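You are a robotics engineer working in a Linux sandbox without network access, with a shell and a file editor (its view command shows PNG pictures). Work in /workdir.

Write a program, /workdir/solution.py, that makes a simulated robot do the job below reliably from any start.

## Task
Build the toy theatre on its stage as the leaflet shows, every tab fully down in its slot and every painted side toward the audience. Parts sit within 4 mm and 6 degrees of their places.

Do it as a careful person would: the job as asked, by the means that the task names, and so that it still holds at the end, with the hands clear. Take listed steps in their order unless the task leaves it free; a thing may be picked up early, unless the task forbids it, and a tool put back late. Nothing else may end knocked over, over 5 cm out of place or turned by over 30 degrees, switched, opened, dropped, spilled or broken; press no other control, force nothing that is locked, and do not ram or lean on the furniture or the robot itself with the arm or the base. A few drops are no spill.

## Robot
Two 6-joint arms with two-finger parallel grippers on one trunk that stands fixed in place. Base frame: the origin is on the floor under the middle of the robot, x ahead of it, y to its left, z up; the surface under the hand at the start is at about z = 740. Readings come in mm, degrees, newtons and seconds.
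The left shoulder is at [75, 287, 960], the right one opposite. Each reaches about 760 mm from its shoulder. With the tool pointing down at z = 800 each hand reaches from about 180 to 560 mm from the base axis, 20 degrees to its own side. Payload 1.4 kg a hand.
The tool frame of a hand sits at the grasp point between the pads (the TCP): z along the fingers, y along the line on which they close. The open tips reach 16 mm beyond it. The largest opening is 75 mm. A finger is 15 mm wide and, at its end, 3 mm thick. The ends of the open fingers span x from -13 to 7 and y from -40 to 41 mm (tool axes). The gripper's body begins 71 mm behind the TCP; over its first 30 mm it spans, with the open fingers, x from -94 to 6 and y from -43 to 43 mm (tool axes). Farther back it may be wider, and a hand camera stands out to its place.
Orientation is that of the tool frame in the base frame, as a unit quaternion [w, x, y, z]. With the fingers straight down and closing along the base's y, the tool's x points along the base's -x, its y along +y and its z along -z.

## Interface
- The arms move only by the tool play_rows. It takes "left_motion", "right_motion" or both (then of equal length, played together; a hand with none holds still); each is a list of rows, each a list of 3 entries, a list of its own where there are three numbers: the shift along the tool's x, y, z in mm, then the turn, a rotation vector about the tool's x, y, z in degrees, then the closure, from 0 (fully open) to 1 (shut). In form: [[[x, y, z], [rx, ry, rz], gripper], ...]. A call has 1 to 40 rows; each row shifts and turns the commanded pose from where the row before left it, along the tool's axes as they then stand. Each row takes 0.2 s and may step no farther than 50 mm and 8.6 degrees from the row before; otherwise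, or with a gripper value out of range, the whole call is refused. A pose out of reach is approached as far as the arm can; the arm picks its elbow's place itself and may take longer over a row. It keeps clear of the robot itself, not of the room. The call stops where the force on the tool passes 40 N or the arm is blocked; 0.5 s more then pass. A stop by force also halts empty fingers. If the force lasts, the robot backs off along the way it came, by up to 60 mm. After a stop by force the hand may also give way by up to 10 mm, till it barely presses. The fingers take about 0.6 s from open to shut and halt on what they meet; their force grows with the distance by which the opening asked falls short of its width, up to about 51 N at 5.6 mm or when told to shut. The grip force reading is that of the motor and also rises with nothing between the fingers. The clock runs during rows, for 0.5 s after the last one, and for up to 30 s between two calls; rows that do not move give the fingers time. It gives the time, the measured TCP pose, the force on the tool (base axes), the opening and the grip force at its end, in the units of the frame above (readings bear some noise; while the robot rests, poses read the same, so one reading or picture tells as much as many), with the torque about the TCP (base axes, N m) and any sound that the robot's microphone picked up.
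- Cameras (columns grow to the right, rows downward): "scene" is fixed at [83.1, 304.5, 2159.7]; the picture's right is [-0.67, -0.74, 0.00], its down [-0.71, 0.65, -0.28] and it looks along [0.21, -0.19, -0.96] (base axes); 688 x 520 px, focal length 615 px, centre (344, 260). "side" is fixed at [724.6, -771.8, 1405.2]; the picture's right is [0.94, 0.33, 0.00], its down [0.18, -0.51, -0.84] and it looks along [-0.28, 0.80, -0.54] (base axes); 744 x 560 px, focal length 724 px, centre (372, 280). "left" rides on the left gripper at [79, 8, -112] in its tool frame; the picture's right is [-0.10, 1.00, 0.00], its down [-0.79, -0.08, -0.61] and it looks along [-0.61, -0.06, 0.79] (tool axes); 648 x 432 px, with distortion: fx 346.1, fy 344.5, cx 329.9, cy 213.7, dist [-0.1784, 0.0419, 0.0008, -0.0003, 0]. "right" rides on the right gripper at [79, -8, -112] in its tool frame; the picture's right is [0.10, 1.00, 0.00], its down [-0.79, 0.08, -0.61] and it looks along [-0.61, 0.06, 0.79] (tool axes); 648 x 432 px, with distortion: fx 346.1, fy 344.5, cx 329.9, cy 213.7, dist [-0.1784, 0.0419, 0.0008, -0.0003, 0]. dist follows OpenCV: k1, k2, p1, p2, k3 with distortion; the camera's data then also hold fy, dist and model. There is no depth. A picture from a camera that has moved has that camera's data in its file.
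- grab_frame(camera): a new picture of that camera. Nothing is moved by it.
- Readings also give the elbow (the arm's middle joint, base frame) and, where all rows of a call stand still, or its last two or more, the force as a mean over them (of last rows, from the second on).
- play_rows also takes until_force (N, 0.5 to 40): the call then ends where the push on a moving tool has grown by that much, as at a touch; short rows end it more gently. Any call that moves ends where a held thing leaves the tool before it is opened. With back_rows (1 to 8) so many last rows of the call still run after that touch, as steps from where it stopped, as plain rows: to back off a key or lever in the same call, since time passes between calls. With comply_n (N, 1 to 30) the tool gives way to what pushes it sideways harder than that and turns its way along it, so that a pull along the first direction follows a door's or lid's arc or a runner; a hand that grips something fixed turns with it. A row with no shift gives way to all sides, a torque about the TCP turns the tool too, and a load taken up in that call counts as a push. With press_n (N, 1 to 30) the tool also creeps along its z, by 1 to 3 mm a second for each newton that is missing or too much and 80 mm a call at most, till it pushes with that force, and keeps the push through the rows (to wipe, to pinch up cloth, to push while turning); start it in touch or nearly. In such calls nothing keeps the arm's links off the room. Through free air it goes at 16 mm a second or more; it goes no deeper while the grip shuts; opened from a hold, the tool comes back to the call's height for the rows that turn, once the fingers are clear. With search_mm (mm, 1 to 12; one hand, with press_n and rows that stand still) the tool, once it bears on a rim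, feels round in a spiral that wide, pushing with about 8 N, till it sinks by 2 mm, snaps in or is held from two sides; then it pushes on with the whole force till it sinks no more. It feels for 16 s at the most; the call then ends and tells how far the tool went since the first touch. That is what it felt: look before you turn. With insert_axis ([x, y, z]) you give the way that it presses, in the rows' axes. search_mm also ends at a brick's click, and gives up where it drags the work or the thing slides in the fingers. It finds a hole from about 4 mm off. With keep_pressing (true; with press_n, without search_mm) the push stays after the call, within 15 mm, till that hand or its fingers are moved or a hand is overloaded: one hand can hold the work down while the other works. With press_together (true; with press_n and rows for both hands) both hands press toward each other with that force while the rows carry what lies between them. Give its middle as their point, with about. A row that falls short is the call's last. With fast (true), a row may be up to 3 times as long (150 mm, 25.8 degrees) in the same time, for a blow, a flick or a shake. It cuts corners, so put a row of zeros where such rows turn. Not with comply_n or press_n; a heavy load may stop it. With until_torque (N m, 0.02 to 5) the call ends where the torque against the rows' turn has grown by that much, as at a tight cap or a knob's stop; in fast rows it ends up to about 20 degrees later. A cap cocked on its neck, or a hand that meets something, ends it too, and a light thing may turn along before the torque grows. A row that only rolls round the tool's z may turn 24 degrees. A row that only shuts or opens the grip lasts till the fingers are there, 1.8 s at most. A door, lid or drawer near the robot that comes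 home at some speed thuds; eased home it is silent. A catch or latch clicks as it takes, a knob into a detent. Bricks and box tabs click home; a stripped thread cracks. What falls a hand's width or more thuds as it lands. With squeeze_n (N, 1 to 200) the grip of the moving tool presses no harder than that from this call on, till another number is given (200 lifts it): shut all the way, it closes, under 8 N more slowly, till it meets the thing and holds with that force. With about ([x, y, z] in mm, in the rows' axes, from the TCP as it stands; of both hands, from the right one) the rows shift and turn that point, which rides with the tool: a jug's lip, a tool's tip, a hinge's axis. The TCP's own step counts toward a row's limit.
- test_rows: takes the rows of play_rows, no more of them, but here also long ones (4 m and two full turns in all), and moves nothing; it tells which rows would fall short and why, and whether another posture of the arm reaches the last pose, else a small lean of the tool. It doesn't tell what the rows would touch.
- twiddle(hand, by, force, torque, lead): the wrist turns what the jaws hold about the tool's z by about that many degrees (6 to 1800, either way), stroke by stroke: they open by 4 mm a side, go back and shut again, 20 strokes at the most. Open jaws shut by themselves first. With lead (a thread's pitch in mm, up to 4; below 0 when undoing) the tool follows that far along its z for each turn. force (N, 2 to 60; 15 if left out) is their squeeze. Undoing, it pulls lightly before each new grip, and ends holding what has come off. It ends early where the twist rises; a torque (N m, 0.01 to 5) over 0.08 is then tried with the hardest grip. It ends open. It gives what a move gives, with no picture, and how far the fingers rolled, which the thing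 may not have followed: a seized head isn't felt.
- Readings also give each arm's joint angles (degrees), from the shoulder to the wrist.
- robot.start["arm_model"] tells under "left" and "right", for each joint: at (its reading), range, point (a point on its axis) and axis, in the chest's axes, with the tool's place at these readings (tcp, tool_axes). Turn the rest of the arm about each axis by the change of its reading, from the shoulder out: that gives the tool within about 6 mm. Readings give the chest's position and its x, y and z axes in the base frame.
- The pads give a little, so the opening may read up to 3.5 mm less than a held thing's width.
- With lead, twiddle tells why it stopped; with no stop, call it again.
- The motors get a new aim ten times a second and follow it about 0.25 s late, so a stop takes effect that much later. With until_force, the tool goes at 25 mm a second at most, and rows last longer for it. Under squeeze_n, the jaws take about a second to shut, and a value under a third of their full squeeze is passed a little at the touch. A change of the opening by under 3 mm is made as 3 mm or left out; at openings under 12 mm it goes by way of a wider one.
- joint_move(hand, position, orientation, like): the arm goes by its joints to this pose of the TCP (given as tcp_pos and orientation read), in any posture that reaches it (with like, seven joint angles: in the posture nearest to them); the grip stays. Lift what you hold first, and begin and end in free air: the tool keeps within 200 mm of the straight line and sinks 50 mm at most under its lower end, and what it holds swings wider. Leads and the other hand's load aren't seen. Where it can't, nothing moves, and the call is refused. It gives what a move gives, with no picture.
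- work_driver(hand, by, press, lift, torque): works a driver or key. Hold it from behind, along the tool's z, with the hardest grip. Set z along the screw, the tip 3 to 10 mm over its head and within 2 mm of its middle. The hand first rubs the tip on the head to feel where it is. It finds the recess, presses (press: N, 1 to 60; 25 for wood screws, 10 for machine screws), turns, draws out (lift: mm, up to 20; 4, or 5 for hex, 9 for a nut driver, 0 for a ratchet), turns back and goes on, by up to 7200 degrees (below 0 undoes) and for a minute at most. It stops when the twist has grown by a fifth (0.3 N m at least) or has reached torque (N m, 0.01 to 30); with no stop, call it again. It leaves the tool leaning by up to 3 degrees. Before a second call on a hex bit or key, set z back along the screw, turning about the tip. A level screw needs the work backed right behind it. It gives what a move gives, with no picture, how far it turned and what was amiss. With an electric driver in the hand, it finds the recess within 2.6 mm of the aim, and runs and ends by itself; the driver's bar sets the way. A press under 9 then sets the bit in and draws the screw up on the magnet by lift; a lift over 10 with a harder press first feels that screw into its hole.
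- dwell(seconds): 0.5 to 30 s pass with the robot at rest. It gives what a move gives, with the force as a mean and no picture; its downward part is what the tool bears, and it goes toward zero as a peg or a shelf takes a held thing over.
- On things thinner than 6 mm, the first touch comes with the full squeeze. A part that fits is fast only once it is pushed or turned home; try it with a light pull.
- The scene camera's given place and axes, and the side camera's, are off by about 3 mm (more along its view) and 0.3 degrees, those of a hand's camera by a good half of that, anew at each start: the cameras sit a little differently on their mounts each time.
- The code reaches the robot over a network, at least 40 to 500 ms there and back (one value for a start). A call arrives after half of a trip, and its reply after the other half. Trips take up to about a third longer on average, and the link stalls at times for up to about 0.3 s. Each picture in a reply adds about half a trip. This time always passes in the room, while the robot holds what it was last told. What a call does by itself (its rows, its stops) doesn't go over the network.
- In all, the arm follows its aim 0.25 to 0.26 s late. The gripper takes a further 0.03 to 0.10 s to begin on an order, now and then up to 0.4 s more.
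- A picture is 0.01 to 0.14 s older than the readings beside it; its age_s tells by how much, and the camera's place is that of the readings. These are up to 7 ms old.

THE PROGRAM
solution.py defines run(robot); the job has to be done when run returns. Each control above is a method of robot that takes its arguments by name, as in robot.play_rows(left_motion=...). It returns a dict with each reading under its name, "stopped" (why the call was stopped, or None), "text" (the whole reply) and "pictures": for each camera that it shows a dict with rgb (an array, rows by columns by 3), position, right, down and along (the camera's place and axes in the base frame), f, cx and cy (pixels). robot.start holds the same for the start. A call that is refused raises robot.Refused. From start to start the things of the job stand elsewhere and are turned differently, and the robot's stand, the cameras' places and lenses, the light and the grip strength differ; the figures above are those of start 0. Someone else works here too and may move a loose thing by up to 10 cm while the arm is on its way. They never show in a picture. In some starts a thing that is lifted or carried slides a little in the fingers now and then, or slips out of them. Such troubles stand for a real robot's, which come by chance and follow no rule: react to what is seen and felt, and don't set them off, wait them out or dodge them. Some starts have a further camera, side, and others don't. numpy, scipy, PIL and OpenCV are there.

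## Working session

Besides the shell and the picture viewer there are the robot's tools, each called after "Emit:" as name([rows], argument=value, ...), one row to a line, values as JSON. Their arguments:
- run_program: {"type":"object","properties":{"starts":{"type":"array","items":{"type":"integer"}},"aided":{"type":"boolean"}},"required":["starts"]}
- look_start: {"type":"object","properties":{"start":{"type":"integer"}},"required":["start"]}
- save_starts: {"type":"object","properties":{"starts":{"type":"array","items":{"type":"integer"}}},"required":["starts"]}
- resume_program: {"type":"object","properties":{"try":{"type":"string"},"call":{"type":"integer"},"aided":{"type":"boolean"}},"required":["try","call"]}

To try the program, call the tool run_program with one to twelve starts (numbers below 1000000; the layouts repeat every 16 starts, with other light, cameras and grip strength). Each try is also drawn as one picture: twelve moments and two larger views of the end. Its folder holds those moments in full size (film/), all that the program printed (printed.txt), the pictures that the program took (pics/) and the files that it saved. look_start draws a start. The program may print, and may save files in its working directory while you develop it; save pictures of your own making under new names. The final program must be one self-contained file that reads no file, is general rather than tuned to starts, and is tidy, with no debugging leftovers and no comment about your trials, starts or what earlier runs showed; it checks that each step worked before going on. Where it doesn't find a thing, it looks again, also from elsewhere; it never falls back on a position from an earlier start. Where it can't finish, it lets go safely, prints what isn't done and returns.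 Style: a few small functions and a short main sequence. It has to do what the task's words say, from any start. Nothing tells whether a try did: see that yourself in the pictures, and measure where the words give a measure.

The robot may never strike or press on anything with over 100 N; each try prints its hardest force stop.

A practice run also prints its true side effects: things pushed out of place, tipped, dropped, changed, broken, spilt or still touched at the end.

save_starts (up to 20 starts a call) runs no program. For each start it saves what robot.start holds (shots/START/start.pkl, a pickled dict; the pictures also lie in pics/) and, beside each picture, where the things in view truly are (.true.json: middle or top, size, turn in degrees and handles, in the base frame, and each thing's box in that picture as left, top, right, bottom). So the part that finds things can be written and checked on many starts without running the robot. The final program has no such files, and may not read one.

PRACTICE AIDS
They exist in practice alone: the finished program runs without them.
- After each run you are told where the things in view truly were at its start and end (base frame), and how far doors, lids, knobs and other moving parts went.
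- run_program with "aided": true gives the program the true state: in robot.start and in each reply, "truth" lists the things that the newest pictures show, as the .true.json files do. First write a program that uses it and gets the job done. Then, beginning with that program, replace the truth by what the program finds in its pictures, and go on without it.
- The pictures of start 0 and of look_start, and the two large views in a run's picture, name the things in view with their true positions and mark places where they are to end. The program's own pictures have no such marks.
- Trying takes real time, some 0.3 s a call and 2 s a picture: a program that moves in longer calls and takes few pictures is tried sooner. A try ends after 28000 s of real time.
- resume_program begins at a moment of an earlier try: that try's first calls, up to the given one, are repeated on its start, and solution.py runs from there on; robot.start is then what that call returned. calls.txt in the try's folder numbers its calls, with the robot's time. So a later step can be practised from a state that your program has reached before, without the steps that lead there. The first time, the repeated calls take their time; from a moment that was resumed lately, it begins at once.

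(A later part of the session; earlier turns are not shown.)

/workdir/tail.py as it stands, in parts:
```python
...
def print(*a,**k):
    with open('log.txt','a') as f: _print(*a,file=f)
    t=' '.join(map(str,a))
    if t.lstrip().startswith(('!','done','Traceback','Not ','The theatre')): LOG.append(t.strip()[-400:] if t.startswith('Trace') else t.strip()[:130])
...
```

Emit:
run_program(starts=[200,201,203,204,215,186], aided=true)

```text
start 200: the program ran to its end; ended at 2370 s after 775 calls; force stops 0; side effects: none; picture: runs/046_start200/film.png
truly, at the start (base frame, mm): toy stage middle [484.0, 132.0, 760.0], turned -90.0 degrees; cream bridge middle [460.0, 464.0, 795.0], turned -90.0 degrees; black gondola middle [405.0, 361.0, 781.0], turned -90.0 degrees; teal wave strip middle [350.0, 456.0, 771.0], turned -90.0 degrees; red harlequin figure middle [404.0, -178.0, 791.0], turned -90.0 degrees; pink lady figure middle [404.0, -235.0, 791.0], turned -90.0 degrees; white clown figure middle [404.0, -67.0, 794.0], turned -90.0 degrees; black doctor figure middle [404.0, -123.0, 792.0], turned -90.0 degrees; orange house middle [515.0, 344.0, 822.0], turned -90.0 degrees; pink house middle [515.0, 434.0, 822.0], turned -90.0 degrees; blue backdrop middle [572.0, 414.0, 829.0], turned -90.0 degrees; left red curtain middle [569.0, -80.0, 822.0], turned -90.0 degrees; right red curtain middle [569.0, -160.0, 822.0], turned -90.0 degrees; gold mask crest middle [349.0, -150.0, 784.0], turned -90.0 degrees; striped column middle [514.0, -195.0, 829.0], turned -90.0 degrees; striped column middle [514.0, -242.0, 829.0], turned -90.0 degrees
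truly, at the end (base frame, mm): toy stage middle [453.0, 131.0, 760.0], turned -89.0 degrees; cream bridge middle [511.0, 132.0, 800.0], turned -89.0 degrees; black gondola middle [483.0, 130.0, 786.0], turned -90.0 degrees; teal wave strip middle [455.0, 130.0, 776.0], turned -89.0 degrees; red harlequin figure middle [427.0, 184.0, 796.0], turned -89.0 degrees; pink lady figure middle [427.0, 148.0, 796.0], turned -90.0 degrees; white clown figure middle [427.0, 112.0, 799.0], turned -90.0 degrees; black doctor figure middle [428.0, 75.0, 797.0], turned -89.0 degrees; orange house middle [511.0, 215.0, 827.0], turned -89.0 degrees; pink house middle [512.0, 47.0, 827.0], turned -89.0 degrees; blue backdrop middle [539.0, 131.0, 834.0], turned -90.0 degrees; left red curtain middle [398.0, 222.0, 827.0], turned -89.0 degrees; right red curtain middle [400.0, 38.0, 827.0], turned -90.0 degrees; gold mask crest middle [371.0, 130.0, 939.0], turned -90.0 degrees; striped column middle [370.0, 246.0, 834.0], turned -87.0 degrees; striped column middle [372.0, 14.0, 834.0], turned -89.0 degrees
!TROUBLE the beam is not seen where it should be t1953 c643 p159 r2251 ['inspect_beam', 'read_beam', 'locate', 'find', 'find']
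!find failed v159 beam
The theatre is built.
done t2369 c775 p185 r2667

start 201: the program ran to its end; ended at 2079 s after 665 calls; force stops 0; side effects: none; picture: runs/046_start201/film.png
truly, at the start (base frame, mm): toy stage middle [439.0, -2.0, 760.0], turned -91.0 degrees; cream bridge middle [420.0, 331.0, 795.0], turned -91.0 degrees; black gondola middle [363.0, 229.0, 781.0], turned -91.0 degrees; teal wave strip middle [310.0, 324.0, 771.0], turned -91.0 degrees; red harlequin figure middle [355.0, -311.0, 791.0], turned -91.0 degrees; pink lady figure middle [354.0, -367.0, 791.0], turned -91.0 degrees; white clown figure middle [356.0, -199.0, 794.0], turned -91.0 degrees; black doctor figure middle [355.0, -255.0, 792.0], turned -91.0 degrees; orange house middle [473.0, 210.0, 822.0], turned -91.0 degrees; pink house middle [474.0, 300.0, 822.0], turned -91.0 degrees; blue backdrop middle [531.0, 279.0, 829.0], turned -91.0 degrees; left red curtain middle [521.0, -215.0, 822.0], turned -91.0 degrees; right red curtain middle [520.0, -295.0, 822.0], turned -91.0 degrees; gold mask crest middle [300.0, -282.0, 784.0], turned -91.0 degrees; striped column middle [464.0, -329.0, 829.0], turned -91.0 degrees; striped column middle [464.0, -376.0, 829.0], turned -91.0 degrees
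truly, at the end (base frame, mm): toy stage middle [408.0, -1.0, 760.0], turned -92.0 degrees; cream bridge middle [466.0, -4.0, 800.0], turned -92.0 degrees; black gondola middle [438.0, -3.0, 786.0], turned -92.0 degrees; teal wave strip middle [409.0, -1.0, 776.0], turned -92.0 degrees; red harlequin figure middle [383.0, 54.0, 796.0], turned -92.0 degrees; pink lady figure middle [382.0, 17.0, 796.0], turned -92.0 degrees; white clown figure middle [381.0, -19.0, 799.0], turned -92.0 degrees; black doctor figure middle [380.0, -55.0, 797.0], turned -92.0 degrees; orange house middle [468.0, 80.0, 827.0], turned -92.0 degrees; pink house middle [460.0, -87.0, 827.0], turned -92.0 degrees; blue backdrop middle [493.0, -4.0, 834.0], turned -92.0 degrees; left red curtain middle [357.0, 93.0, 827.0], turned -92.0 degrees; right red curtain middle [351.0, -91.0, 827.0], turned -92.0 degrees; gold mask crest middle [326.0, 1.0, 939.0], turned -92.0 degrees; striped column middle [330.0, 118.0, 834.0], turned -91.0 degrees; striped column middle [322.0, -114.0, 834.0], turned -92.0 degrees
!stopped c185 play_rows stopped in row 8 (right hand): the held thing left the tool; the commanded pose is now the measured one
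! c185 heard thud
!TROUBLE stopped in row 8 (right hand): the held thing left the tool; the commanded pose is now the measured one t583 c185 p46 r60
!TROUBLE the wave is not seen where it should be t1964 c646 p164 r2156 ['review', 'jolted', 'measure', 'find', 'find']
!find failed v164 wave
!overhang -8.0
The theatre is built.
done t2077 c665 p168 r2266

start 203: the program ran to its end; ended at 2035 s after 693 calls; force stops 0; side effects: none; picture: runs/046_start203/film.png
truly, at the start (base frame, mm): toy stage middle [439.0, 112.0, 760.0], turned -90.0 degrees; cream bridge middle [415.0, 444.0, 795.0], turned -90.0 degrees; black gondola middle [360.0, 342.0, 781.0], turned -90.0 degrees; teal wave strip middle [305.0, 436.0, 771.0], turned -90.0 degrees; red harlequin figure middle [357.0, -198.0, 791.0], turned -90.0 degrees; pink lady figure middle [357.0, -254.0, 791.0], turned -90.0 degrees; white clown figure middle [358.0, -86.0, 794.0], turned -90.0 degrees; black doctor figure middle [358.0, -143.0, 792.0], turned -90.0 degrees; orange house middle [469.0, 324.0, 822.0], turned -90.0 degrees; pink house middle [470.0, 414.0, 822.0], turned -90.0 degrees; blue backdrop middle [526.0, 393.0, 829.0], turned -90.0 degrees; left red curtain middle [523.0, -101.0, 822.0], turned -90.0 degrees; right red curtain middle [522.0, -180.0, 822.0], turned -90.0 degrees; gold mask crest middle [303.0, -170.0, 784.0], turned -90.0 degrees; striped column middle [467.0, -215.0, 829.0], turned -90.0 degrees; striped column middle [467.0, -262.0, 829.0], turned -90.0 degrees
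truly, at the end (base frame, mm): toy stage middle [439.0, 112.0, 760.0], turned -90.0 degrees; cream bridge middle [497.0, 112.0, 800.0], turned -90.0 degrees; black gondola middle [469.0, 111.0, 786.0], turned -90.0 degrees; teal wave strip middle [441.0, 111.0, 776.0], turned -90.0 degrees; red harlequin figure middle [413.0, 165.0, 796.0], turned -90.0 degrees; pink lady figure middle [413.0, 130.0, 796.0], turned -90.0 degrees; white clown figure middle [413.0, 93.0, 799.0], turned -90.0 degrees; black doctor figure middle [413.0, 57.0, 797.0], turned -90.0 degrees; orange house middle [497.0, 195.0, 827.0], turned -90.0 degrees; pink house middle [499.0, 27.0, 827.0], turned -90.0 degrees; blue backdrop middle [525.0, 112.0, 834.0], turned -90.0 degrees; left red curtain middle [389.0, 204.0, 827.0], turned -90.0 degrees; right red curtain middle [384.0, 20.0, 827.0], turned -90.0 degrees; gold mask crest middle [357.0, 111.0, 939.0], turned -90.0 degrees; striped column middle [357.0, 228.0, 834.0], turned -91.0 degrees; striped column middle [356.0, -4.0, 834.0], turned -90.0 degrees
!overhang 7.0
!overhang 8.0
The theatre is built.
done t2033 c693 p186 r2332

start 204: the program ran to its end; ended at 2353 s after 924 calls; force stops 0; side effects: th column0 on the floor; picture: runs/046_start204/film.png
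truly, at the start (base frame, mm): toy stage middle [530.0, 111.0, 760.0], turned -89.0 degrees; cream bridge middle [499.0, 443.0, 795.0], turned -89.0 degrees; black gondola middle [446.0, 339.0, 781.0], turned -89.0 degrees; teal wave strip middle [389.0, 433.0, 771.0], turned -89.0 degrees; red harlequin figure middle [455.0, -200.0, 791.0], turned -89.0 degrees; pink lady figure middle [455.0, -257.0, 791.0], turned -89.0 degrees; white clown figure middle [453.0, -89.0, 794.0], turned -89.0 degrees; black doctor figure middle [454.0, -145.0, 792.0], turned -89.0 degrees; orange house middle [556.0, 323.0, 822.0], turned -89.0 degrees; pink house middle [555.0, 414.0, 822.0], turned -89.0 degrees; blue backdrop middle [612.0, 394.0, 829.0], turned -89.0 degrees; left red curtain middle [618.0, -100.0, 822.0], turned -89.0 degrees; right red curtain middle [619.0, -179.0, 822.0], turned -89.0 degrees; gold mask crest middle [399.0, -173.0, 784.0], turned -89.0 degrees; striped column middle [565.0, -215.0, 829.0], turned -89.0 degrees; striped column middle [566.0, -262.0, 829.0], turned -89.0 degrees
truly, at the end (base frame, mm): toy stage middle [502.0, 111.0, 760.0], turned -88.0 degrees; cream bridge middle [559.0, 113.0, 800.0], turned -88.0 degrees; black gondola middle [531.0, 111.0, 786.0], turned -88.0 degrees; teal wave strip middle [503.0, 110.0, 776.0], turned -88.0 degrees; red harlequin figure middle [473.0, 163.0, 796.0], turned -87.0 degrees; pink lady figure middle [475.0, 127.0, 796.0], turned -88.0 degrees; white clown figure middle [476.0, 91.0, 799.0], turned -88.0 degrees; black doctor figure middle [478.0, 55.0, 797.0], turned -88.0 degrees; orange house middle [556.0, 197.0, 827.0], turned -88.0 degrees; pink house middle [566.0, 29.0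, 827.0], turned -88.0 degrees; blue backdrop middle [584.0, 114.0, 834.0], turned -88.0 degrees; left red curtain middle [447.0, 200.0, 827.0], turned -88.0 degrees; right red curtain middle [451.0, 17.0, 827.0], turned -88.0 degrees; gold mask crest middle [396.0, -169.0, 784.0], turned -89.0 degrees; striped column middle [300.0, -1264.0, 11.0], turned -82.0 degrees; striped column middle [563.0, -258.0, 829.0], turned -73.0 degrees
! c707 heard thud, thud
!TROUBLE the left column is not seen where it should be t1932 c710 p158 r2280 ['set_part', 'release', 'measure', 'find', 'find']
!find failed v158 left column
!look again left column t1932 c710 p158 r2280
!TROUBLE the fingers have missed it t2074 c749 p164 r2381 ['attempt', 'set_part', 'carry', 'pick', 'grasp']
!TROUBLE the fingers have missed it t2110 c761 p166 r2406 ['attempt', 'set_part', 'carry', 'pick', 'grasp']
Not in place: beam, crest, left column, right column
done t2352 c924 p179 r2667

start 215: the program ran to its end; ended at 2378 s after 785 calls; force stops 0; side effects: none; picture: runs/046_start215/film.png
truly, at the start (base frame, mm): toy stage middle [480.0, 154.0, 760.0], turned -90.0 degrees; cream bridge middle [453.0, 485.0, 795.0], turned -90.0 degrees; black gondola middle [399.0, 383.0, 781.0], turned -90.0 degrees; teal wave strip middle [343.0, 476.0, 771.0], turned -90.0 degrees; red harlequin figure middle [402.0, -157.0, 791.0], turned -90.0 degrees; pink lady figure middle [402.0, -213.0, 791.0], turned -90.0 degrees; white clown figure middle [402.0, -45.0, 794.0], turned -90.0 degrees; black doctor figure middle [402.0, -102.0, 792.0], turned -90.0 degrees; orange house middle [509.0, 366.0, 822.0], turned -90.0 degrees; pink house middle [509.0, 456.0, 822.0],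 turned -90.0 degrees; blue backdrop middle [565.0, 436.0, 829.0], turned -90.0 degrees; left red curtain middle [567.0, -58.0, 822.0], turned -90.0 degrees; right red curtain middle [567.0, -138.0, 822.0], turned -90.0 degrees; gold mask crest middle [347.0, -129.0, 784.0], turned -90.0 degrees; striped column middle [512.0, -173.0, 829.0], turned -90.0 degrees; striped column middle [513.0, -220.0, 829.0], turned -90.0 degrees
truly, at the end (base frame, mm): toy stage middle [452.0, 153.0, 760.0], turned -89.0 degrees; cream bridge middle [510.0, 154.0, 800.0], turned -89.0 degrees; black gondola middle [482.0, 153.0, 786.0], turned -89.0 degrees; teal wave strip middle [454.0, 153.0, 776.0], turned -89.0 degrees; red harlequin figure middle [426.0, 207.0, 796.0], turned -89.0 degrees; pink lady figure middle [426.0, 171.0, 796.0], turned -89.0 degrees; white clown figure middle [426.0, 134.0, 799.0], turned -89.0 degrees; black doctor figure middle [427.0, 98.0, 797.0], turned -89.0 degrees; orange house middle [507.0, 238.0, 827.0], turned -89.0 degrees; pink house middle [508.0, 70.0, 827.0], turned -89.0 degrees; blue backdrop middle [538.0, 154.0, 834.0], turned -89.0 degrees; left red curtain middle [397.0, 244.0, 827.0], turned -89.0 degrees; right red curtain middle [399.0, 61.0, 827.0], turned -89.0 degrees; gold mask crest middle [370.0, 153.0, 939.0], turned -89.0 degrees; striped column middle [369.0, 268.0, 834.0], turned -88.0 degrees; striped column middle [371.0, 37.0, 834.0], turned -95.0 degrees
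!overhang -9.0
The theatre is built.
done t2376 c785 p176 r2597

start 186: the program ran to its end; ended at 2316 s after 877 calls; force stops 0; side effects: none; picture: runs/046_start186/film.png
truly, at the start (base frame, mm): toy stage middle [523.0, 52.0, 760.0], turned -90.0 degrees; cream bridge middle [496.0, 384.0, 795.0], turned -90.0 degrees; black gondola middle [442.0, 281.0, 781.0], turned -90.0 degrees; teal wave strip middle [386.0, 374.0, 771.0], turned -90.0 degrees; red harlequin figure middle [446.0, -259.0, 791.0], turned -90.0 degrees; pink lady figure middle [446.0, -315.0, 791.0], turned -90.0 degrees; white clown figure middle [445.0, -147.0, 794.0], turned -90.0 degrees; black doctor figure middle [445.0, -204.0, 792.0], turned -90.0 degrees; orange house middle [552.0, 264.0, 822.0], turned -90.0 degrees; pink house middle [551.0, 354.0, 822.0], turned -90.0 degrees; blue backdrop middle [608.0, 334.0, 829.0], turned -90.0 degrees; left red curtain middle [610.0, -160.0, 822.0], turned -90.0 degrees; right red curtain middle [611.0, -239.0, 822.0], turned -90.0 degrees; gold mask crest middle [391.0, -231.0, 784.0], turned -90.0 degrees; striped column middle [556.0, -275.0, 829.0], turned -90.0 degrees; striped column middle [556.0, -322.0, 829.0], turned -90.0 degrees
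truly, at the end (base frame, mm): toy stage middle [488.0, 50.0, 760.0], turned -89.0 degrees; cream bridge middle [546.0, 51.0, 800.0], turned -89.0 degrees; black gondola middle [518.0, 50.0, 786.0], turned -89.0 degrees; teal wave strip middle [490.0, 50.0, 776.0], turned -89.0 degrees; red harlequin figure middle [461.0, 104.0, 796.0], turned -89.0 degrees; pink lady figure middle [462.0, 68.0, 796.0], turned -89.0 degrees; white clown figure middle [462.0, 32.0, 799.0], turned -89.0 degrees; black doctor figure middle [463.0, -4.0, 797.0], turned -89.0 degrees; orange house middle [545.0, 135.0, 827.0], turned -89.0 degrees; pink house middle [547.0, -33.0, 827.0], turned -89.0 degrees; blue backdrop middle [577.0, 52.0, 834.0], turned -89.0 degrees; left red curtain middle [433.0, 142.0, 827.0], turned -89.0 degrees; right red curtain middle [439.0, -42.0, 827.0], turned -89.0 degrees; gold mask crest middle [406.0, 49.0, 939.0], turned -90.0 degrees; striped column middle [405.0, 166.0, 834.0], turned -64.0 degrees; striped column middle [407.0, -67.0, 834.0], turned -95.0 degrees
!overhang -9.5
The theatre is built.
done t2315 c877 p180 r2633
```

```bash
cd /workdir; cp tidy_045.py solution.py; for d in runs/046_*; do echo $d; grep YAW $d/log.txt | sed -n '4,40p' | grep -v "'travel', 'go'" | cut -c1-150 | head -24; done
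```

```text
runs/046_start186
   YAW c65 play left column 2 tilt 0 [530.0, -275.0, 829.0] ['pull_near', 'pull', 'shove', 'play', 'send']
   YAW c65 play right column 2 tilt 0 [532.0, -322.0, 829.0] ['pull_near', 'pull', 'shove', 'play', 'send']
   YAW c328 play left column 25 tilt 0 [481.0, -276.0, 829.0] ['carry', 'pick', 'grasp', 'grip', 'send']
   YAW c328 play right column -8 tilt 0 [481.0, -323.0, 829.0] ['carry', 'pick', 'grasp', 'grip', 'send']
runs/046_start200
   YAW c582 play left column 2 tilt 0 [489.0, -193.0, 847.0] ['pick', 'glide', 'follow', 'play', 'send']
runs/046_start201
runs/046_start203
runs/046_start204
   YAW c294 play stage 3 tilt 0 [445.0, 113.0, 760.0] ['pull_near', 'pull', 'shove', 'play', 'send']
   YAW c295 play stage 1 tilt 0 [438.0, 113.0, 760.0] ['pull_near', 'pull', 'shove', 'play', 'send']
   YAW c345 play left column 15 tilt 16 [454.0, -202.0, 829.0] ['carry', 'pick', 'grasp', 'grip', 'send']
   YAW c345 play right column 18 tilt 0 [468.0, -262.0, 829.0] ['carry', 'pick', 'grasp', 'grip', 'send']
   YAW c677 play left column 17 tilt 15 [458.0, -201.0, 830.0] ['carry', 'pick', 'grasp', 'grip', 'send']
   YAW c707 play left column -43 tilt 52 [207.0, -26.0, 94.0] ['set_part', 'release', 'leave', 'grip', 'send']
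   YAW c708 play right column 185 tilt 90 [270.0, -887.0, 11.0] ['leave', 'glide', 'follow', 'play', 'send']
   YAW c708 play right column 18 tilt 0 [468.0, -262.0, 829.0] ['leave', 'glide', 'follow', 'play', 'send']
   YAW c709 grab right column 185 tilt 90 [277.0, -971.0, 11.0] ['set_part', 'release', 'both_views', 'view_', 'view']
   YAW c709 grab right column 18 tilt 0 [468.0, -262.0, 829.0] ['set_part', 'release', 'both_views', 'view_', 'view']
   YAW c710 grab right column 5 tilt 90 [287.0, -1072.0, 11.0] ['set_part', 'release', 'both_views', 'view_', 'view']
   YAW c710 grab right column 18 tilt 0 [468.0, -262.0, 829.0] ['set_part', 'release', 'both_views', 'view_', 'view']
   YAW c711 play right column 8 tilt 90 [300.0, -1264.0, 11.0] ['withdraw', 'go', 'follow', 'play', 'send']
   YAW c711 play right column 18 tilt 0 [468.0, -262.0, 829.0] ['withdraw', 'go', 'follow', 'play', 'send']
   YAW c712 play right column 8 tilt 90 [300.0, -1264.0, 11.0] ['take_post', 'go', 'follow', 'play', 'send']
   YAW c712 play right column 18 tilt 0 [468.0, -262.0, 829.0] ['take_post', 'go', 'follow', 'play', 'send']
   YAW c713 grab right column 8 tilt 90 [300.0, -1264.0, 11.0] ['set_part', 'look_again', 'looks', 'view_', 'view']
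   YAW c713 grab right column 18 tilt 0 [468.0, -262.0, 829.0] ['set_part', 'look_again', 'looks', 'view_', 'view']
   YAW c716 grab right column 8 tilt 90 [300.0, -1264.0, 11.0] ['pick', 'grasp', 'approach', 'view_', 'view']
   YAW c716 grab right column 18 tilt 0 [468.0, -262.0, 829.0] ['pick', 'grasp', 'approach', 'view_', 'view']
   YAW c717 play right column 8 tilt 90 [300.0, -1264.0, 11.0] ['approach', 'glide', 'follow', 'play', 'send']
   YAW c717 play right column 18 tilt 0 [468.0, -262.0, 829.0] ['approach', 'glide', 'follow', 'play', 'send']
   YAW c718 play right column 8 tilt 90 [300.0, -1264.0, 11.0] ['grasp', 'approach', 'settle', 'play', 'send']
   YAW c718 play right column 18 tilt 0 [468.0, -262.0, 829.0] ['grasp', 'approach', 'settle', 'play', 'send']
runs/046_start215
   YAW c280 play right column -5 tilt 0 [479.0, -220.0, 829.0] ['carry', 'pick', 'grasp', 'grip', 'send']
   YAW c559 play left column 2 tilt 1 [370.0, 268.0, 840.0] ['insert', 'rub', 'follow', 'play', 'send']
```

```bash
cd /workdir; awk '/== left column/{n++} n>=1' runs/046_start204/log.txt | cut -c1-170 | head -60
```

```text
== left column t1796 c669 p145 r2126
   pick left column t1796 c669 p145 r2127 left cost 11.9 pinch(0,105) z=(0.38,-0.66,-0.64) open 47
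   YAW c677 play left column 17 tilt 15 [458.0, -201.0, 830.0] ['carry', 'pick', 'grasp', 'grip', 'send']
       grip 0 14.8
   insert t1839 c678 p146 r2152 stage [-82. 116.   0.]
   YAW c679 play left column 28 tilt 21 [495.0, 29.0, 1000.0] ['travel', 'go', 'follow', 'play', 'send']
   YAW c680 play left column 20 tilt 16 [378.0, 220.0, 1010.0] ['travel', 'go', 'follow', 'play', 'send']
   YAW c681 play left column 18 tilt 14 [342.0, 246.0, 877.0] ['travel', 'go', 'follow', 'play', 'send']
       post 0.75
       loc v147 stage n158 0.93 at[-94.3   1.   -2.   -0.1   0.1   0.2]
       loc v148 stage n145 0.94 at[-92.7   7.3   2.9   0.7   0.1   0.1]
     fit v148 left col n123 0.54 mv[ 4.7 -7.1  2.7 -1.2 -0.9 -0.1]
       tab 1.91 h 16.0 [ 1.9 -1.7  4.  -0.1  0.1 -0.1]
       tab 0.77 h 16.5 [ 0.6  0.8  4.5 -0.2 -0.   0. ]
       tab 0.68 h 15.9 [ 0.3 -0.7  3.9 -0.2 -0.2  0.1]
       loc v149 stage n175 0.88 at[-94.2   0.8  -1.9  -0.    0.2   0.2]
       loc v150 stage n156 0.93 at[-92.    7.6   3.9   0.8   0.    0.1]
     fit v150 left col n110 0.52 mv[ 2.  -2.5 -1.  -0.7 -0.7 -0.1]
       tab 3.40 h 14.6 [ 1.9 -3.4  2.6 -1.  -0.8  0.1]
       tab 0.78 h 16.1 [-0.8  0.4  4.1 -0.1 -0.1  0. ]
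       loc v151 stage n181 0.89 at[-94.2   1.3  -2.   -0.    0.2   0.3]
       loc v152 stage n152 0.92 at[-91.6   7.8   4.4   0.9  -0.    0.1]
     fit v152 left col n154 0.64 mv[ 2.4 -3.  -4.8 -0.5 -0.6 -0.1]
       tab 3.35 h 11.5 [ 1.4 -3.3 -0.5 -0.7 -0.5 -0.1]
       tab 0.91 h 17.0 [ 0.9  0.3  4.9 -0.2  0.   0.2]
       tab 0.22 h 16.7 [ 0.2  0.2  4.7  0.3 -0.1  0. ]
       loc v153 stage n158 0.86 at[-94.1   0.9  -2.2  -0.    0.2   0.2]
       loc v154 stage n161 0.95 at[-91.3   7.9   5.1   0.9  -0.    0.1]
     fit v154 left col n132 0.59 mv[ 2.3 -2.9 -1.2 -0.5 -0.5 -0.1]
       tab 2.82 h 15.7 [ 1.7 -2.8  3.6 -0.4 -0.4  0.1]
       tab 1.44 h 16.3 [-1.4 -0.4  4.3  0.1  0.1  0.2]
       tab 1.25 h 15.0 [-1.2  0.5  3.  -0.1  0.1  0.2]
       tab 0.38 h 15.1 [-0.4  0.2  3.1  0.1  0.2  0.1]
       loc v155 stage n144 0.84 at[-94.4   1.   -2.3  -0.    0.2   0.2]
       loc v156 stage n162 0.95 at[-91.1   8.    5.6   1.   -0.1   0.1]
     fit v156 left col n141 0.56 mv[ 1.8 -2.7  1.9 -0.5 -0.3 -0. ]
       tab 2.87 h 17.1 [ 1.3 -2.9  5.  -0.5 -0.   0.1]
       tab 3.12 h 5.1 [ 0.5 -3.1 -7.  -0.5 -0.1  0.1]
       tab 3.12 h 5.1 [ 0.5 -3.1 -7.  -0.5 -0.1  0.1]
       tab 3.12 h 5.1 [ 0.5 -3.1 -7.  -0.5 -0.1  0.1]
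       tab 2.91 h -0.4 [  1.6  -2.9 -12.5  -0.6  -0.1   0.2]
   ! c707 heard thud, thud
   YAW c707 play left column -43 tilt 52 [207.0, -26.0, 94.0] ['set_part', 'release', 'leave', 'grip', 'send']
       grip 47 47.6
   YAW c708 play right column 185 tilt 90 [270.0, -887.0, 11.0] ['leave', 'glide', 'follow', 'play', 'send']
   YAW c708 play right column 18 tilt 0 [468.0, -262.0, 829.0] ['leave', 'glide', 'follow', 'play', 'send']
   YAW c709 grab right column 185 tilt 90 [277.0, -971.0, 11.0] ['set_part', 'release', 'both_views', 'view_', 'view']
   YAW c709 grab right column 18 tilt 0 [468.0, -262.0, 829.0] ['set_part', 'release', 'both_views', 'view_', 'view']
   YAW c710 grab right column 5 tilt 90 [287.0, -1072.0, 11.0] ['set_part', 'release', 'both_views', 'view_', 'view']
   YAW c710 grab right column 18 tilt 0 [468.0, -262.0, 829.0] ['set_part', 'release', 'both_views', 'view_', 'view']
       loc v157 stage n212 0.85 at[-93.2   3.   -2.1   0.    0.2   0.5]
       loc v158 stage n148 0.87 at[-90.9   7.9   6.    1.   -0.1   0.1]
   !TROUBLE the left column is not seen where it should be t1932 c710 p158 r2280 ['set_part', 'release', 'measure', 'find', 'find']
   !find failed v158 left column
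   released left column False [0. 0. 0. 0. 0. 0.]
   !look again left column t1932 c710 p158 r2280
   YAW c711 play right column 8 tilt 90 [300.0, -1264.0, 11.0] ['withdraw', 'go', 'follow', 'play', 'send']
   YAW c711 play right column 18 tilt 0 [468.0, -262.0, 829.0] ['withdraw', 'go', 'follow', 'play', 'send']
   YAW c712 play right column 8 tilt 90 [300.0, -1264.0, 11.0] ['take_post', 'go', 'follow', 'play', 'send']
   YAW c712 play right column 18 tilt 0 [468.0, -262.0, 829.0] ['take_post', 'go', 'follow', 'play', 'send']
```

```bash
cd /workdir; for x in 186:328 204:345 215:280; do echo "--- $x"; grep -B7 -A14 -m1 "YAW c${x#*:} " runs/046_start${x%:*}/log.txt | cut -c1-150; done; grep -h "grip 0" runs/044_*/log.txt runs/046_*/log.txt | awk '$3>8{print $3}' | sort -n | uniq -c | tr '\n' ';' | tr -s ' '
```

```text
--- 186:328
       loc v56 stage n157 0.90 at[-83.3   1.    2.2   0.5  -0.   -0.2]
       loc v57 stage n331 0.91 at[-83.8   1.2  -0.7   0.2   0.4  -0.2]
     fit v57 harlequi n180 0.74 mv[-0.2  0.  -0.   0.  -0.1  0.1]
   released harlequin True [-0.2  0.  -0.   0.  -0.1  0.1]
== lady t857 c322 p57 r937
   pick lady t857 c322 p57 r937 right cost 4.4 pinch(0,44) z=(-0.00,0.50,-0.87) open 29
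       loc v58 right rack n97 0.78 at[-75.2  -2.5  -2.4  -0.3   0.5   0.3]
   YAW c328 play left column 25 tilt 0 [481.0, -276.0, 829.0] ['carry', 'pick', 'grasp', 'grip', 'send']
   YAW c328 play right column -8 tilt 0 [481.0, -323.0, 829.0] ['carry', 'pick', 'grasp', 'grip', 'send']
       grip 0 2.2
   insert t880 c329 p58 r956 stage [-26.  18.   0.]
       post 0.57
       loc v59 stage n212 0.88 at[-85.7   3.    0.6   0.4   0.    0. ]
       loc v60 stage n386 0.97 at[-82.8  -0.8   0.   -0.3   0.4  -0.1]
     fit v60 lady n87 0.86 mv[-0.8  2.4 -0.7  0.8  0.3 -0.2]
       tab 0.30 h 15.8 [ 0.3 -0.3  3.8  0.3  0.1 -0. ]
       loc v61 stage n194 0.85 at[-85.9   3.    0.5   0.5  -0.    0.1]
       loc v62 stage n342 0.98 at[-82.5  -0.8   0.3  -0.3   0.3  -0.1]
     fit v62 lady n89 0.80 mv[-0.8 -0.2 -0.1  2.9  0.4 -0.1]
       tab 0.46 h 16.2 [0.5 0.1 3.7 3.2 0.2 0. ]
       tab 0.80 h 6.9 [ 0.   0.8 -5.7  3.2  0.3  0. ]
       rub 1.5
--- 204:345
       loc v58 stage n235 0.95 at[-91.8   6.3   3.7   0.7   0.1   0.3]
     fit v58 harlequi n201 0.76 mv[ 0.2  0.4  0.2  0.2 -0.3  0.4]
   released harlequin True [ 0.2  0.4  0.2  0.2 -0.3  0.4]
== lady t910 c337 p58 r999
   pick lady t910 c337 p58 r999 right cost 4.6 pinch(0,36) z=(-0.00,0.64,-0.77) open 29
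       loc v59 right rack n90 0.73 at[-99.6   0.5  -3.9  -0.4   0.4   0.5]
       loc v60 right rack n90 0.73 at[-99.7   0.8  -4.   -0.5   0.4   0.6]
   YAW c345 play left column 15 tilt 16 [454.0, -202.0, 829.0] ['carry', 'pick', 'grasp', 'grip', 'send']
   YAW c345 play right column 18 tilt 0 [468.0, -262.0, 829.0] ['carry', 'pick', 'grasp', 'grip', 'send']
       grip 0 2.3
   insert t938 c346 p60 r1023 stage [-26.  18.   0.]
       post 0.51
       loc v61 stage n184 0.84 at[-95.4   6.4   1.    0.5  -0.    0.5]
       loc v62 stage n367 0.98 at[-91.7   3.   -1.2  -0.3   0.3   0.7]
     fit v62 lady n95 0.90 mv[-0.8  1.4 -0.2  0.9  0.2 -0.2]
       tab 1.04 h 15.8 [ 1.  -1.   3.8 -0.2 -0.   0.1]
       tab 1.22 h 17.6 [ 1.1 -1.2  5.6  0.1  0.2  0.1]
       tab 1.08 h 16.0 [-0.7  1.1  4.   0.1  0.   0.2]
       tab 1.26 h 17.8 [ 0.2  1.3  5.8  0.2  0.1 -0. ]
       tab 0.74 h 15.7 [ 0.7  0.1  3.7  0.1 -0.2  0.1]
       loc v63 stage n176 0.82 at[-95.4   6.6   1.    0.5  -0.    0.6]
       loc v64 stage n368 0.99 at[-91.4   2.9  -0.8  -0.3   0.3   0.7]
--- 215:280
       loc v52 stage n123 0.98 at[-29.1   0.    0.9   0.5  -0.3   0.1]
       loc v53 stage n387 0.97 at[-28.9   0.5  -0.8   0.3   0.1   0.3]
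     fit v53 harlequi n142 0.72 mv[ 0.2 -0.   0.2 -0.5 -0.5  0.1]
   released harlequin True [ 0.2 -0.   0.2 -0.5 -0.5  0.1]
== lady t817 c274 p53 r872
   pick lady t817 c274 p53 r872 right cost 4.6 pinch(0,44) z=(0.00,0.77,-0.64) open 29
       loc v54 right rack n85 0.78 at[-35.9  -3.4  -2.7  -0.1   0.2   0.4]
   YAW c280 play right column -5 tilt 0 [479.0, -220.0, 829.0] ['carry', 'pick', 'grasp', 'grip', 'send']
       grip 0 2.4
   insert t844 c281 p54 r893 stage [-26.  18.   0.]
       post 0.68
       loc v55 stage n187 0.95 at[-30.4   1.1  -0.5   0.4  -0.2   0.3]
       loc v56 stage n285 0.95 at[-29.1  -1.2  -0.9   0.2   0.1   0. ]
     fit v56 lady n102 0.72 mv[-0.7  2.  -0.3 -0.9  0.1  0.1]
       tab 1.56 h 16.2 [-1.1  1.6  4.1  0.1 -0.1 -0.1]
       tab 1.42 h 14.9 [-1.4 -0.3  2.9 -0.  -0.  -0. ]
       tab 0.70 h 17.2 [ 0.7 -0.4  5.1 -0.2  0.  -0.1]
       tab 1.28 h 14.7 [-0.9 -1.3  2.7 -0.2  0.3 -0.1]
       tab 1.78 h 18.4 [ 1.8  1.6  6.3  0.3 -0.3 -0. ]
       loc v57 stage n174 0.92 at[-30.7   0.5  -0.6   0.4  -0.2   0.2]
       loc v58 stage n301 0.96 at[-28.4  -0.5  -0.6   0.2   0.1   0.2]
     fit v58 lady n120 0.74 mv[-0.6 -0.3  0.   0.5  0.1  0. ]
 1 14.8; 1 17.9; 1 18.0; 2 18.1; 6 18.2; 6 18.4; 9 18.5; 2 18.6; 1 18.7; 3 18.8; 3 19.2; 3 21.3; 9 21.4; 8 21.5; 5 21.6; 1 23.3; 3 23.4; 1 23.7;
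```

```bash
cd /workdir; for d in runs/044_* runs/046_*; do echo -n "${d#runs/} "; awk '/== lady/{n++} n==1' $d/log.txt | head -14 | awk '/pick lady/{print $6,$9,$10} /loc v.* right rack/{s=$0; sub(/.*rack /,"",s); print s} /fit v.* lady/&&!f{f=1; s=$0; sub(/.*lady /,"",s); print s}' | tr '\n' ' ' | tr -s ' '; echo; done; sed -n 338,348p runs/046_start204/calls.txt
cat > solution.py <<'E'
import numpy as np
def show(tag,r):
    print(tag,r['right_tcp_pos'],r['right_orientation'],r['right_grip_width'],r['right_wrist_force'],r.get('heard'),[(t['name'][:9],t['centre'],t['yaw'],t['tilt']) for t in r.get('truth',[]) if any(k in t['name'] for k in('lady','column','right red'))])
def run(robot):
    show('start',robot.start)
    z=[0,0,0]
    show('shut',robot.play_rows(right_motion=[[z,z,1.0]]*3))
E
```

```text
044_start184 r1175 4.6 pinch(0,36) n75 0.80 at[-27.1 -0.4 -1.8 0. 0.3 0.7] n104 0.82 at[-28.2 1.5 -1.5 0.2 0.3 1. ] n66 0.81 mv[ 0.2 -0.1 -0.1 0.3 -0. -0.1] 
044_start186 r1303 4.4 pinch(0,44) n98 0.78 at[-78.7 -2.4 -2.2 -0.3 0.5 -0.2] n91 0.83 mv[-0.6 1.6 -1. 1.3 0.2 -0.2] 
044_start189 r767 4.4 pinch(0,44) n105 0.83 at[-1.7 -0.5 -2.2 -0.1 0.2 -0.1] n92 0.86 mv[ 0.1 1.7 -0.4 1.6 -0. 0.3] 
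044_start190 r808 4.4 pinch(0,44) n288 0.95 at[-2.5 -1.6 -1.9 -0.3 0.2 -0.1] n100 0.83 mv[-0.1 1.2 -0.1 1.4 0.2 0.1] 
044_start191 r711 4.3 pinch(0,44) n98 0.83 at[-1.3 -1.9 -3.1 -0.3 0.3 -0.1] n67 0.74 mv[-0.1 1.2 -0.7 1.4 0.1 0. ] 
044_start192 r1153 4.4 pinch(-0,44) n99 0.76 at[-33.2 -2. -2.6 -0.4 0.4 0.7] n92 0.81 mv[-0.3 1.2 -0.8 0.6 0. -0.1] 
044_start193 r785 4.4 pinch(0,44) n286 0.94 at[-2.9 -1.7 -3. -0.6 0.3 0. ] n87 0.84 mv[ 0.4 1.1 -0. 1.1 -0.2 0. ] 
044_start194 r1111 4.4 pinch(-0,44) n101 0.72 at[-40.9 -0.5 -1.2 -0.2 0.3 0.6] n89 0.84 mv[ 0.1 2.1 -0.2 2.8 0.1 0.1] 
044_start195 r693 4.3 pinch(-0,44) n113 0.84 at[-2.6 -1.8 -2.3 -0.3 0.2 0. ] n102 0.83 at[-2.8 -1.5 -2.2 -0.3 0.2 0. ] n109 0.82 mv[-0.9 1.4 -0.2 0.9 0.2 -0.2] 
044_start196 r735 4.2 pinch(0,44) n104 0.83 at[-3.6 -2.5 -3.2 -0.6 0.5 -0. ] n84 0.87 mv[ 0.2 1.2 -0.5 0.9 0.1 0.3] 
044_start197 r951 4.9 pinch(0,44) n294 0.93 at[-1.7 -4.3 -2. -1. 0.4 0.1] n76 0.84 mv[ 0.1 2.1 -0.1 3.5 0.1 0.1] 
044_start199 r1321 4.6 pinch(0,44) n82 0.77 at[-35.5 -0.8 -3.2 -0.2 0.2 0.6] n94 0.69 mv[-0.6 1.9 -0.8 1.4 0.1 0. ] 
046_start186 r937 4.4 pinch(0,44) n97 0.78 at[-75.2 -2.5 -2.4 -0.3 0.5 0.3] n87 0.86 mv[-0.8 2.4 -0.7 0.8 0.3 -0.2] 
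046_start200 r902 4.6 pinch(0,36) n90 0.85 at[-24.6 -1.7 -1.8 0.1 0.2 0.4] n76 0.77 at[-24.6 -2.2 -1.9 -0. 0.3 0.2] n105 0.78 mv[-0.4 2.2 -0.8 -0.1 0.1 -0.4] 
046_start201 r794 4.5 pinch(0,44) n279 0.94 at[-3.8 -2.9 -4.1 -0.8 0.6 0.1] n90 0.85 mv[-0. 1.8 -0.3 1.4 -0.1 -0.1] 
046_start203 r651 4.6 pinch(0,36) n103 0.91 at[-2.4 -3.5 -4.1 -0.5 0.5 -0. ] n108 0.87 at[-2.8 -2.1 -3.5 -0.6 0.2 0.2] n73 0.74 mv[-0.1 -0. -1. 0.6 -0.1 0. ] 
046_start204 r999 4.6 pinch(0,36) n90 0.73 at[-99.6 0.5 -3.9 -0.4 0.4 0.5] n90 0.73 at[-99.7 0.8 -4. -0.5 0.4 0.6] n95 0.90 mv[-0.8 1.4 -0.2 0.9 0.2 -0.2] 
046_start215 r872 4.6 pinch(0,44) n85 0.78 at[-35.9 -3.4 -2.7 -0.1 0.2 0.4] n102 0.72 mv[-0.7 2. -0.3 -0.9 0.1 0.1] 
338 922.4 s play_rows
339 926.1 s play_rows
340 926.4 s grab_frame
341 929.2 s play_rows
342 929.4 s grab_frame
343 932.1 s play_rows
344 934.3 s play_rows
345 935.8 s play_rows
346 937.9 s play_rows
347 947.0 s play_rows
348 948.5 s play_rows
```

Emit:
resume_program(try="046_start204", call=344, aided=true)

```text
start 204: the program ran to its end; ended at 936 s after 1 calls; force stops 0; side effects: th columbine is still touched; picture: runs/047_start204/film.png
truly, at the start (base frame, mm): toy stage middle [530.0, 111.0, 760.0], turned -89.0 degrees; cream bridge middle [499.0, 443.0, 795.0], turned -89.0 degrees; black gondola middle [446.0, 339.0, 781.0], turned -89.0 degrees; teal wave strip middle [389.0, 433.0, 771.0], turned -89.0 degrees; red harlequin figure middle [455.0, -200.0, 791.0], turned -89.0 degrees; pink lady figure middle [455.0, -257.0, 791.0], turned -89.0 degrees; white clown figure middle [453.0, -89.0, 794.0], turned -89.0 degrees; black doctor figure middle [454.0, -145.0, 792.0], turned -89.0 degrees; orange house middle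 [556.0, 323.0, 822.0], turned -89.0 degrees; pink house middle [555.0, 414.0, 822.0], turned -89.0 degrees; blue backdrop middle [612.0, 394.0, 829.0], turned -89.0 degrees; left red curtain middle [618.0, -100.0, 822.0], turned -89.0 degrees; right red curtain middle [619.0, -179.0, 822.0], turned -89.0 degrees; gold mask crest middle [399.0, -173.0, 784.0], turned -89.0 degrees; striped column middle [565.0, -215.0, 829.0], turned -89.0 degrees; striped column middle [566.0, -262.0, 829.0], turned -89.0 degrees
truly, at the end (base frame, mm): toy stage middle [436.0, 112.0, 760.0], turned -89.0 degrees; cream bridge middle [494.0, 114.0, 800.0], turned -89.0 degrees; black gondola middle [466.0, 112.0, 786.0], turned -89.0 degrees; teal wave strip middle [438.0, 112.0, 776.0], turned -89.0 degrees; red harlequin figure middle [409.0, 165.0, 796.0], turned -88.0 degrees; pink lady figure middle [359.0, -257.0, 791.0], turned -89.0 degrees; white clown figure middle [356.0, -89.0, 794.0], turned -89.0 degrees; black doctor figure middle [357.0, -145.0, 792.0], turned -89.0 degrees; orange house middle [463.0, 325.0, 822.0], turned -89.0 degrees; pink house middle [461.0, 414.0, 822.0], turned -89.0 degrees; blue backdrop middle [520.0, 396.0, 829.0], turned -89.0 degrees; left red curtain middle [519.0, -100.0, 822.0], turned -89.0 degrees; right red curtain middle [522.0, -179.0, 822.0], turned -89.0 degrees; gold mask crest middle [302.0, -173.0, 784.0], turned -89.0 degrees; striped column middle [454.0, -202.0, 829.0], turned -75.0 degrees; striped column middle [468.0, -262.0, 829.0], turned -72.0 degrees
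start [356.7, -259.8, 804.2] [0.229, -0.657, 0.669, 0.262] 29.2 [0.2, -0.9, 1.6] None [('pink lady', [360.0, -256.0, 791.0], -89.0, 1), ('right red', [523.0, -178.0, 822.0], -89.0, 1), ('striped c', [469.0, -214.0, 829.0], -88.0, 0), ('striped c', [471.0, -261.0, 829.0], -88.0, 0)]
shut [357.1, -259.8, 803.3] [0.23, -0.657, 0.669, 0.261] 2.3 [0.3, -0.5, 2.0] None [('pink lady', [359.0, -257.0, 791.0], -89.0, 1), ('right red', [522.0, -179.0, 822.0], -89.0, 1), ('striped c', [454.0, -202.0, 829.0], -75.0, 16), ('striped c', [468.0, -262.0, 829.0], -72.0, 0)]
```

```bash
cd /workdir; cp solution.py exp_last.py; cat exp_last.py; cp tidy_045.py solution.py; wc -l src/*.py solution.py; ls runs | tail -20
```

```text
import numpy as np
def show(tag,r):
    print(tag,r['right_tcp_pos'],r['right_orientation'],r['right_grip_width'],r['right_wrist_force'],r.get('heard'),[(t['name'][:9],t['centre'],t['yaw'],t['tilt']) for t in r.get('truth',[]) if any(k in t['name'] for k in('lady','column','right red'))])
def run(robot):
    show('start',robot.start)
    z=[0,0,0]
    show('shut',robot.play_rows(right_motion=[[z,z,1.0]]*3))
    70 src/a_geo.py
   229 src/b_world.py
   203 src/c_vision.py
    86 src/d_kin.py
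   143 src/e_arm.py
   163 src/f_cell.py
   182 src/g_survey.py
   153 src/h_plan.py
   225 src/i_work.py
   286 src/j_move.py
   101 src/k_main.py
  1841 solution.py
  3682 total
044_start199
045_start198
045_start200
045_start201
045_start202
045_start203
045_start204
045_start207
045_start208
045_start209
045_start210
045_start213
045_start215
046_start186
046_start200
046_start201
046_start203
046_start204
046_start215
047_start204
```

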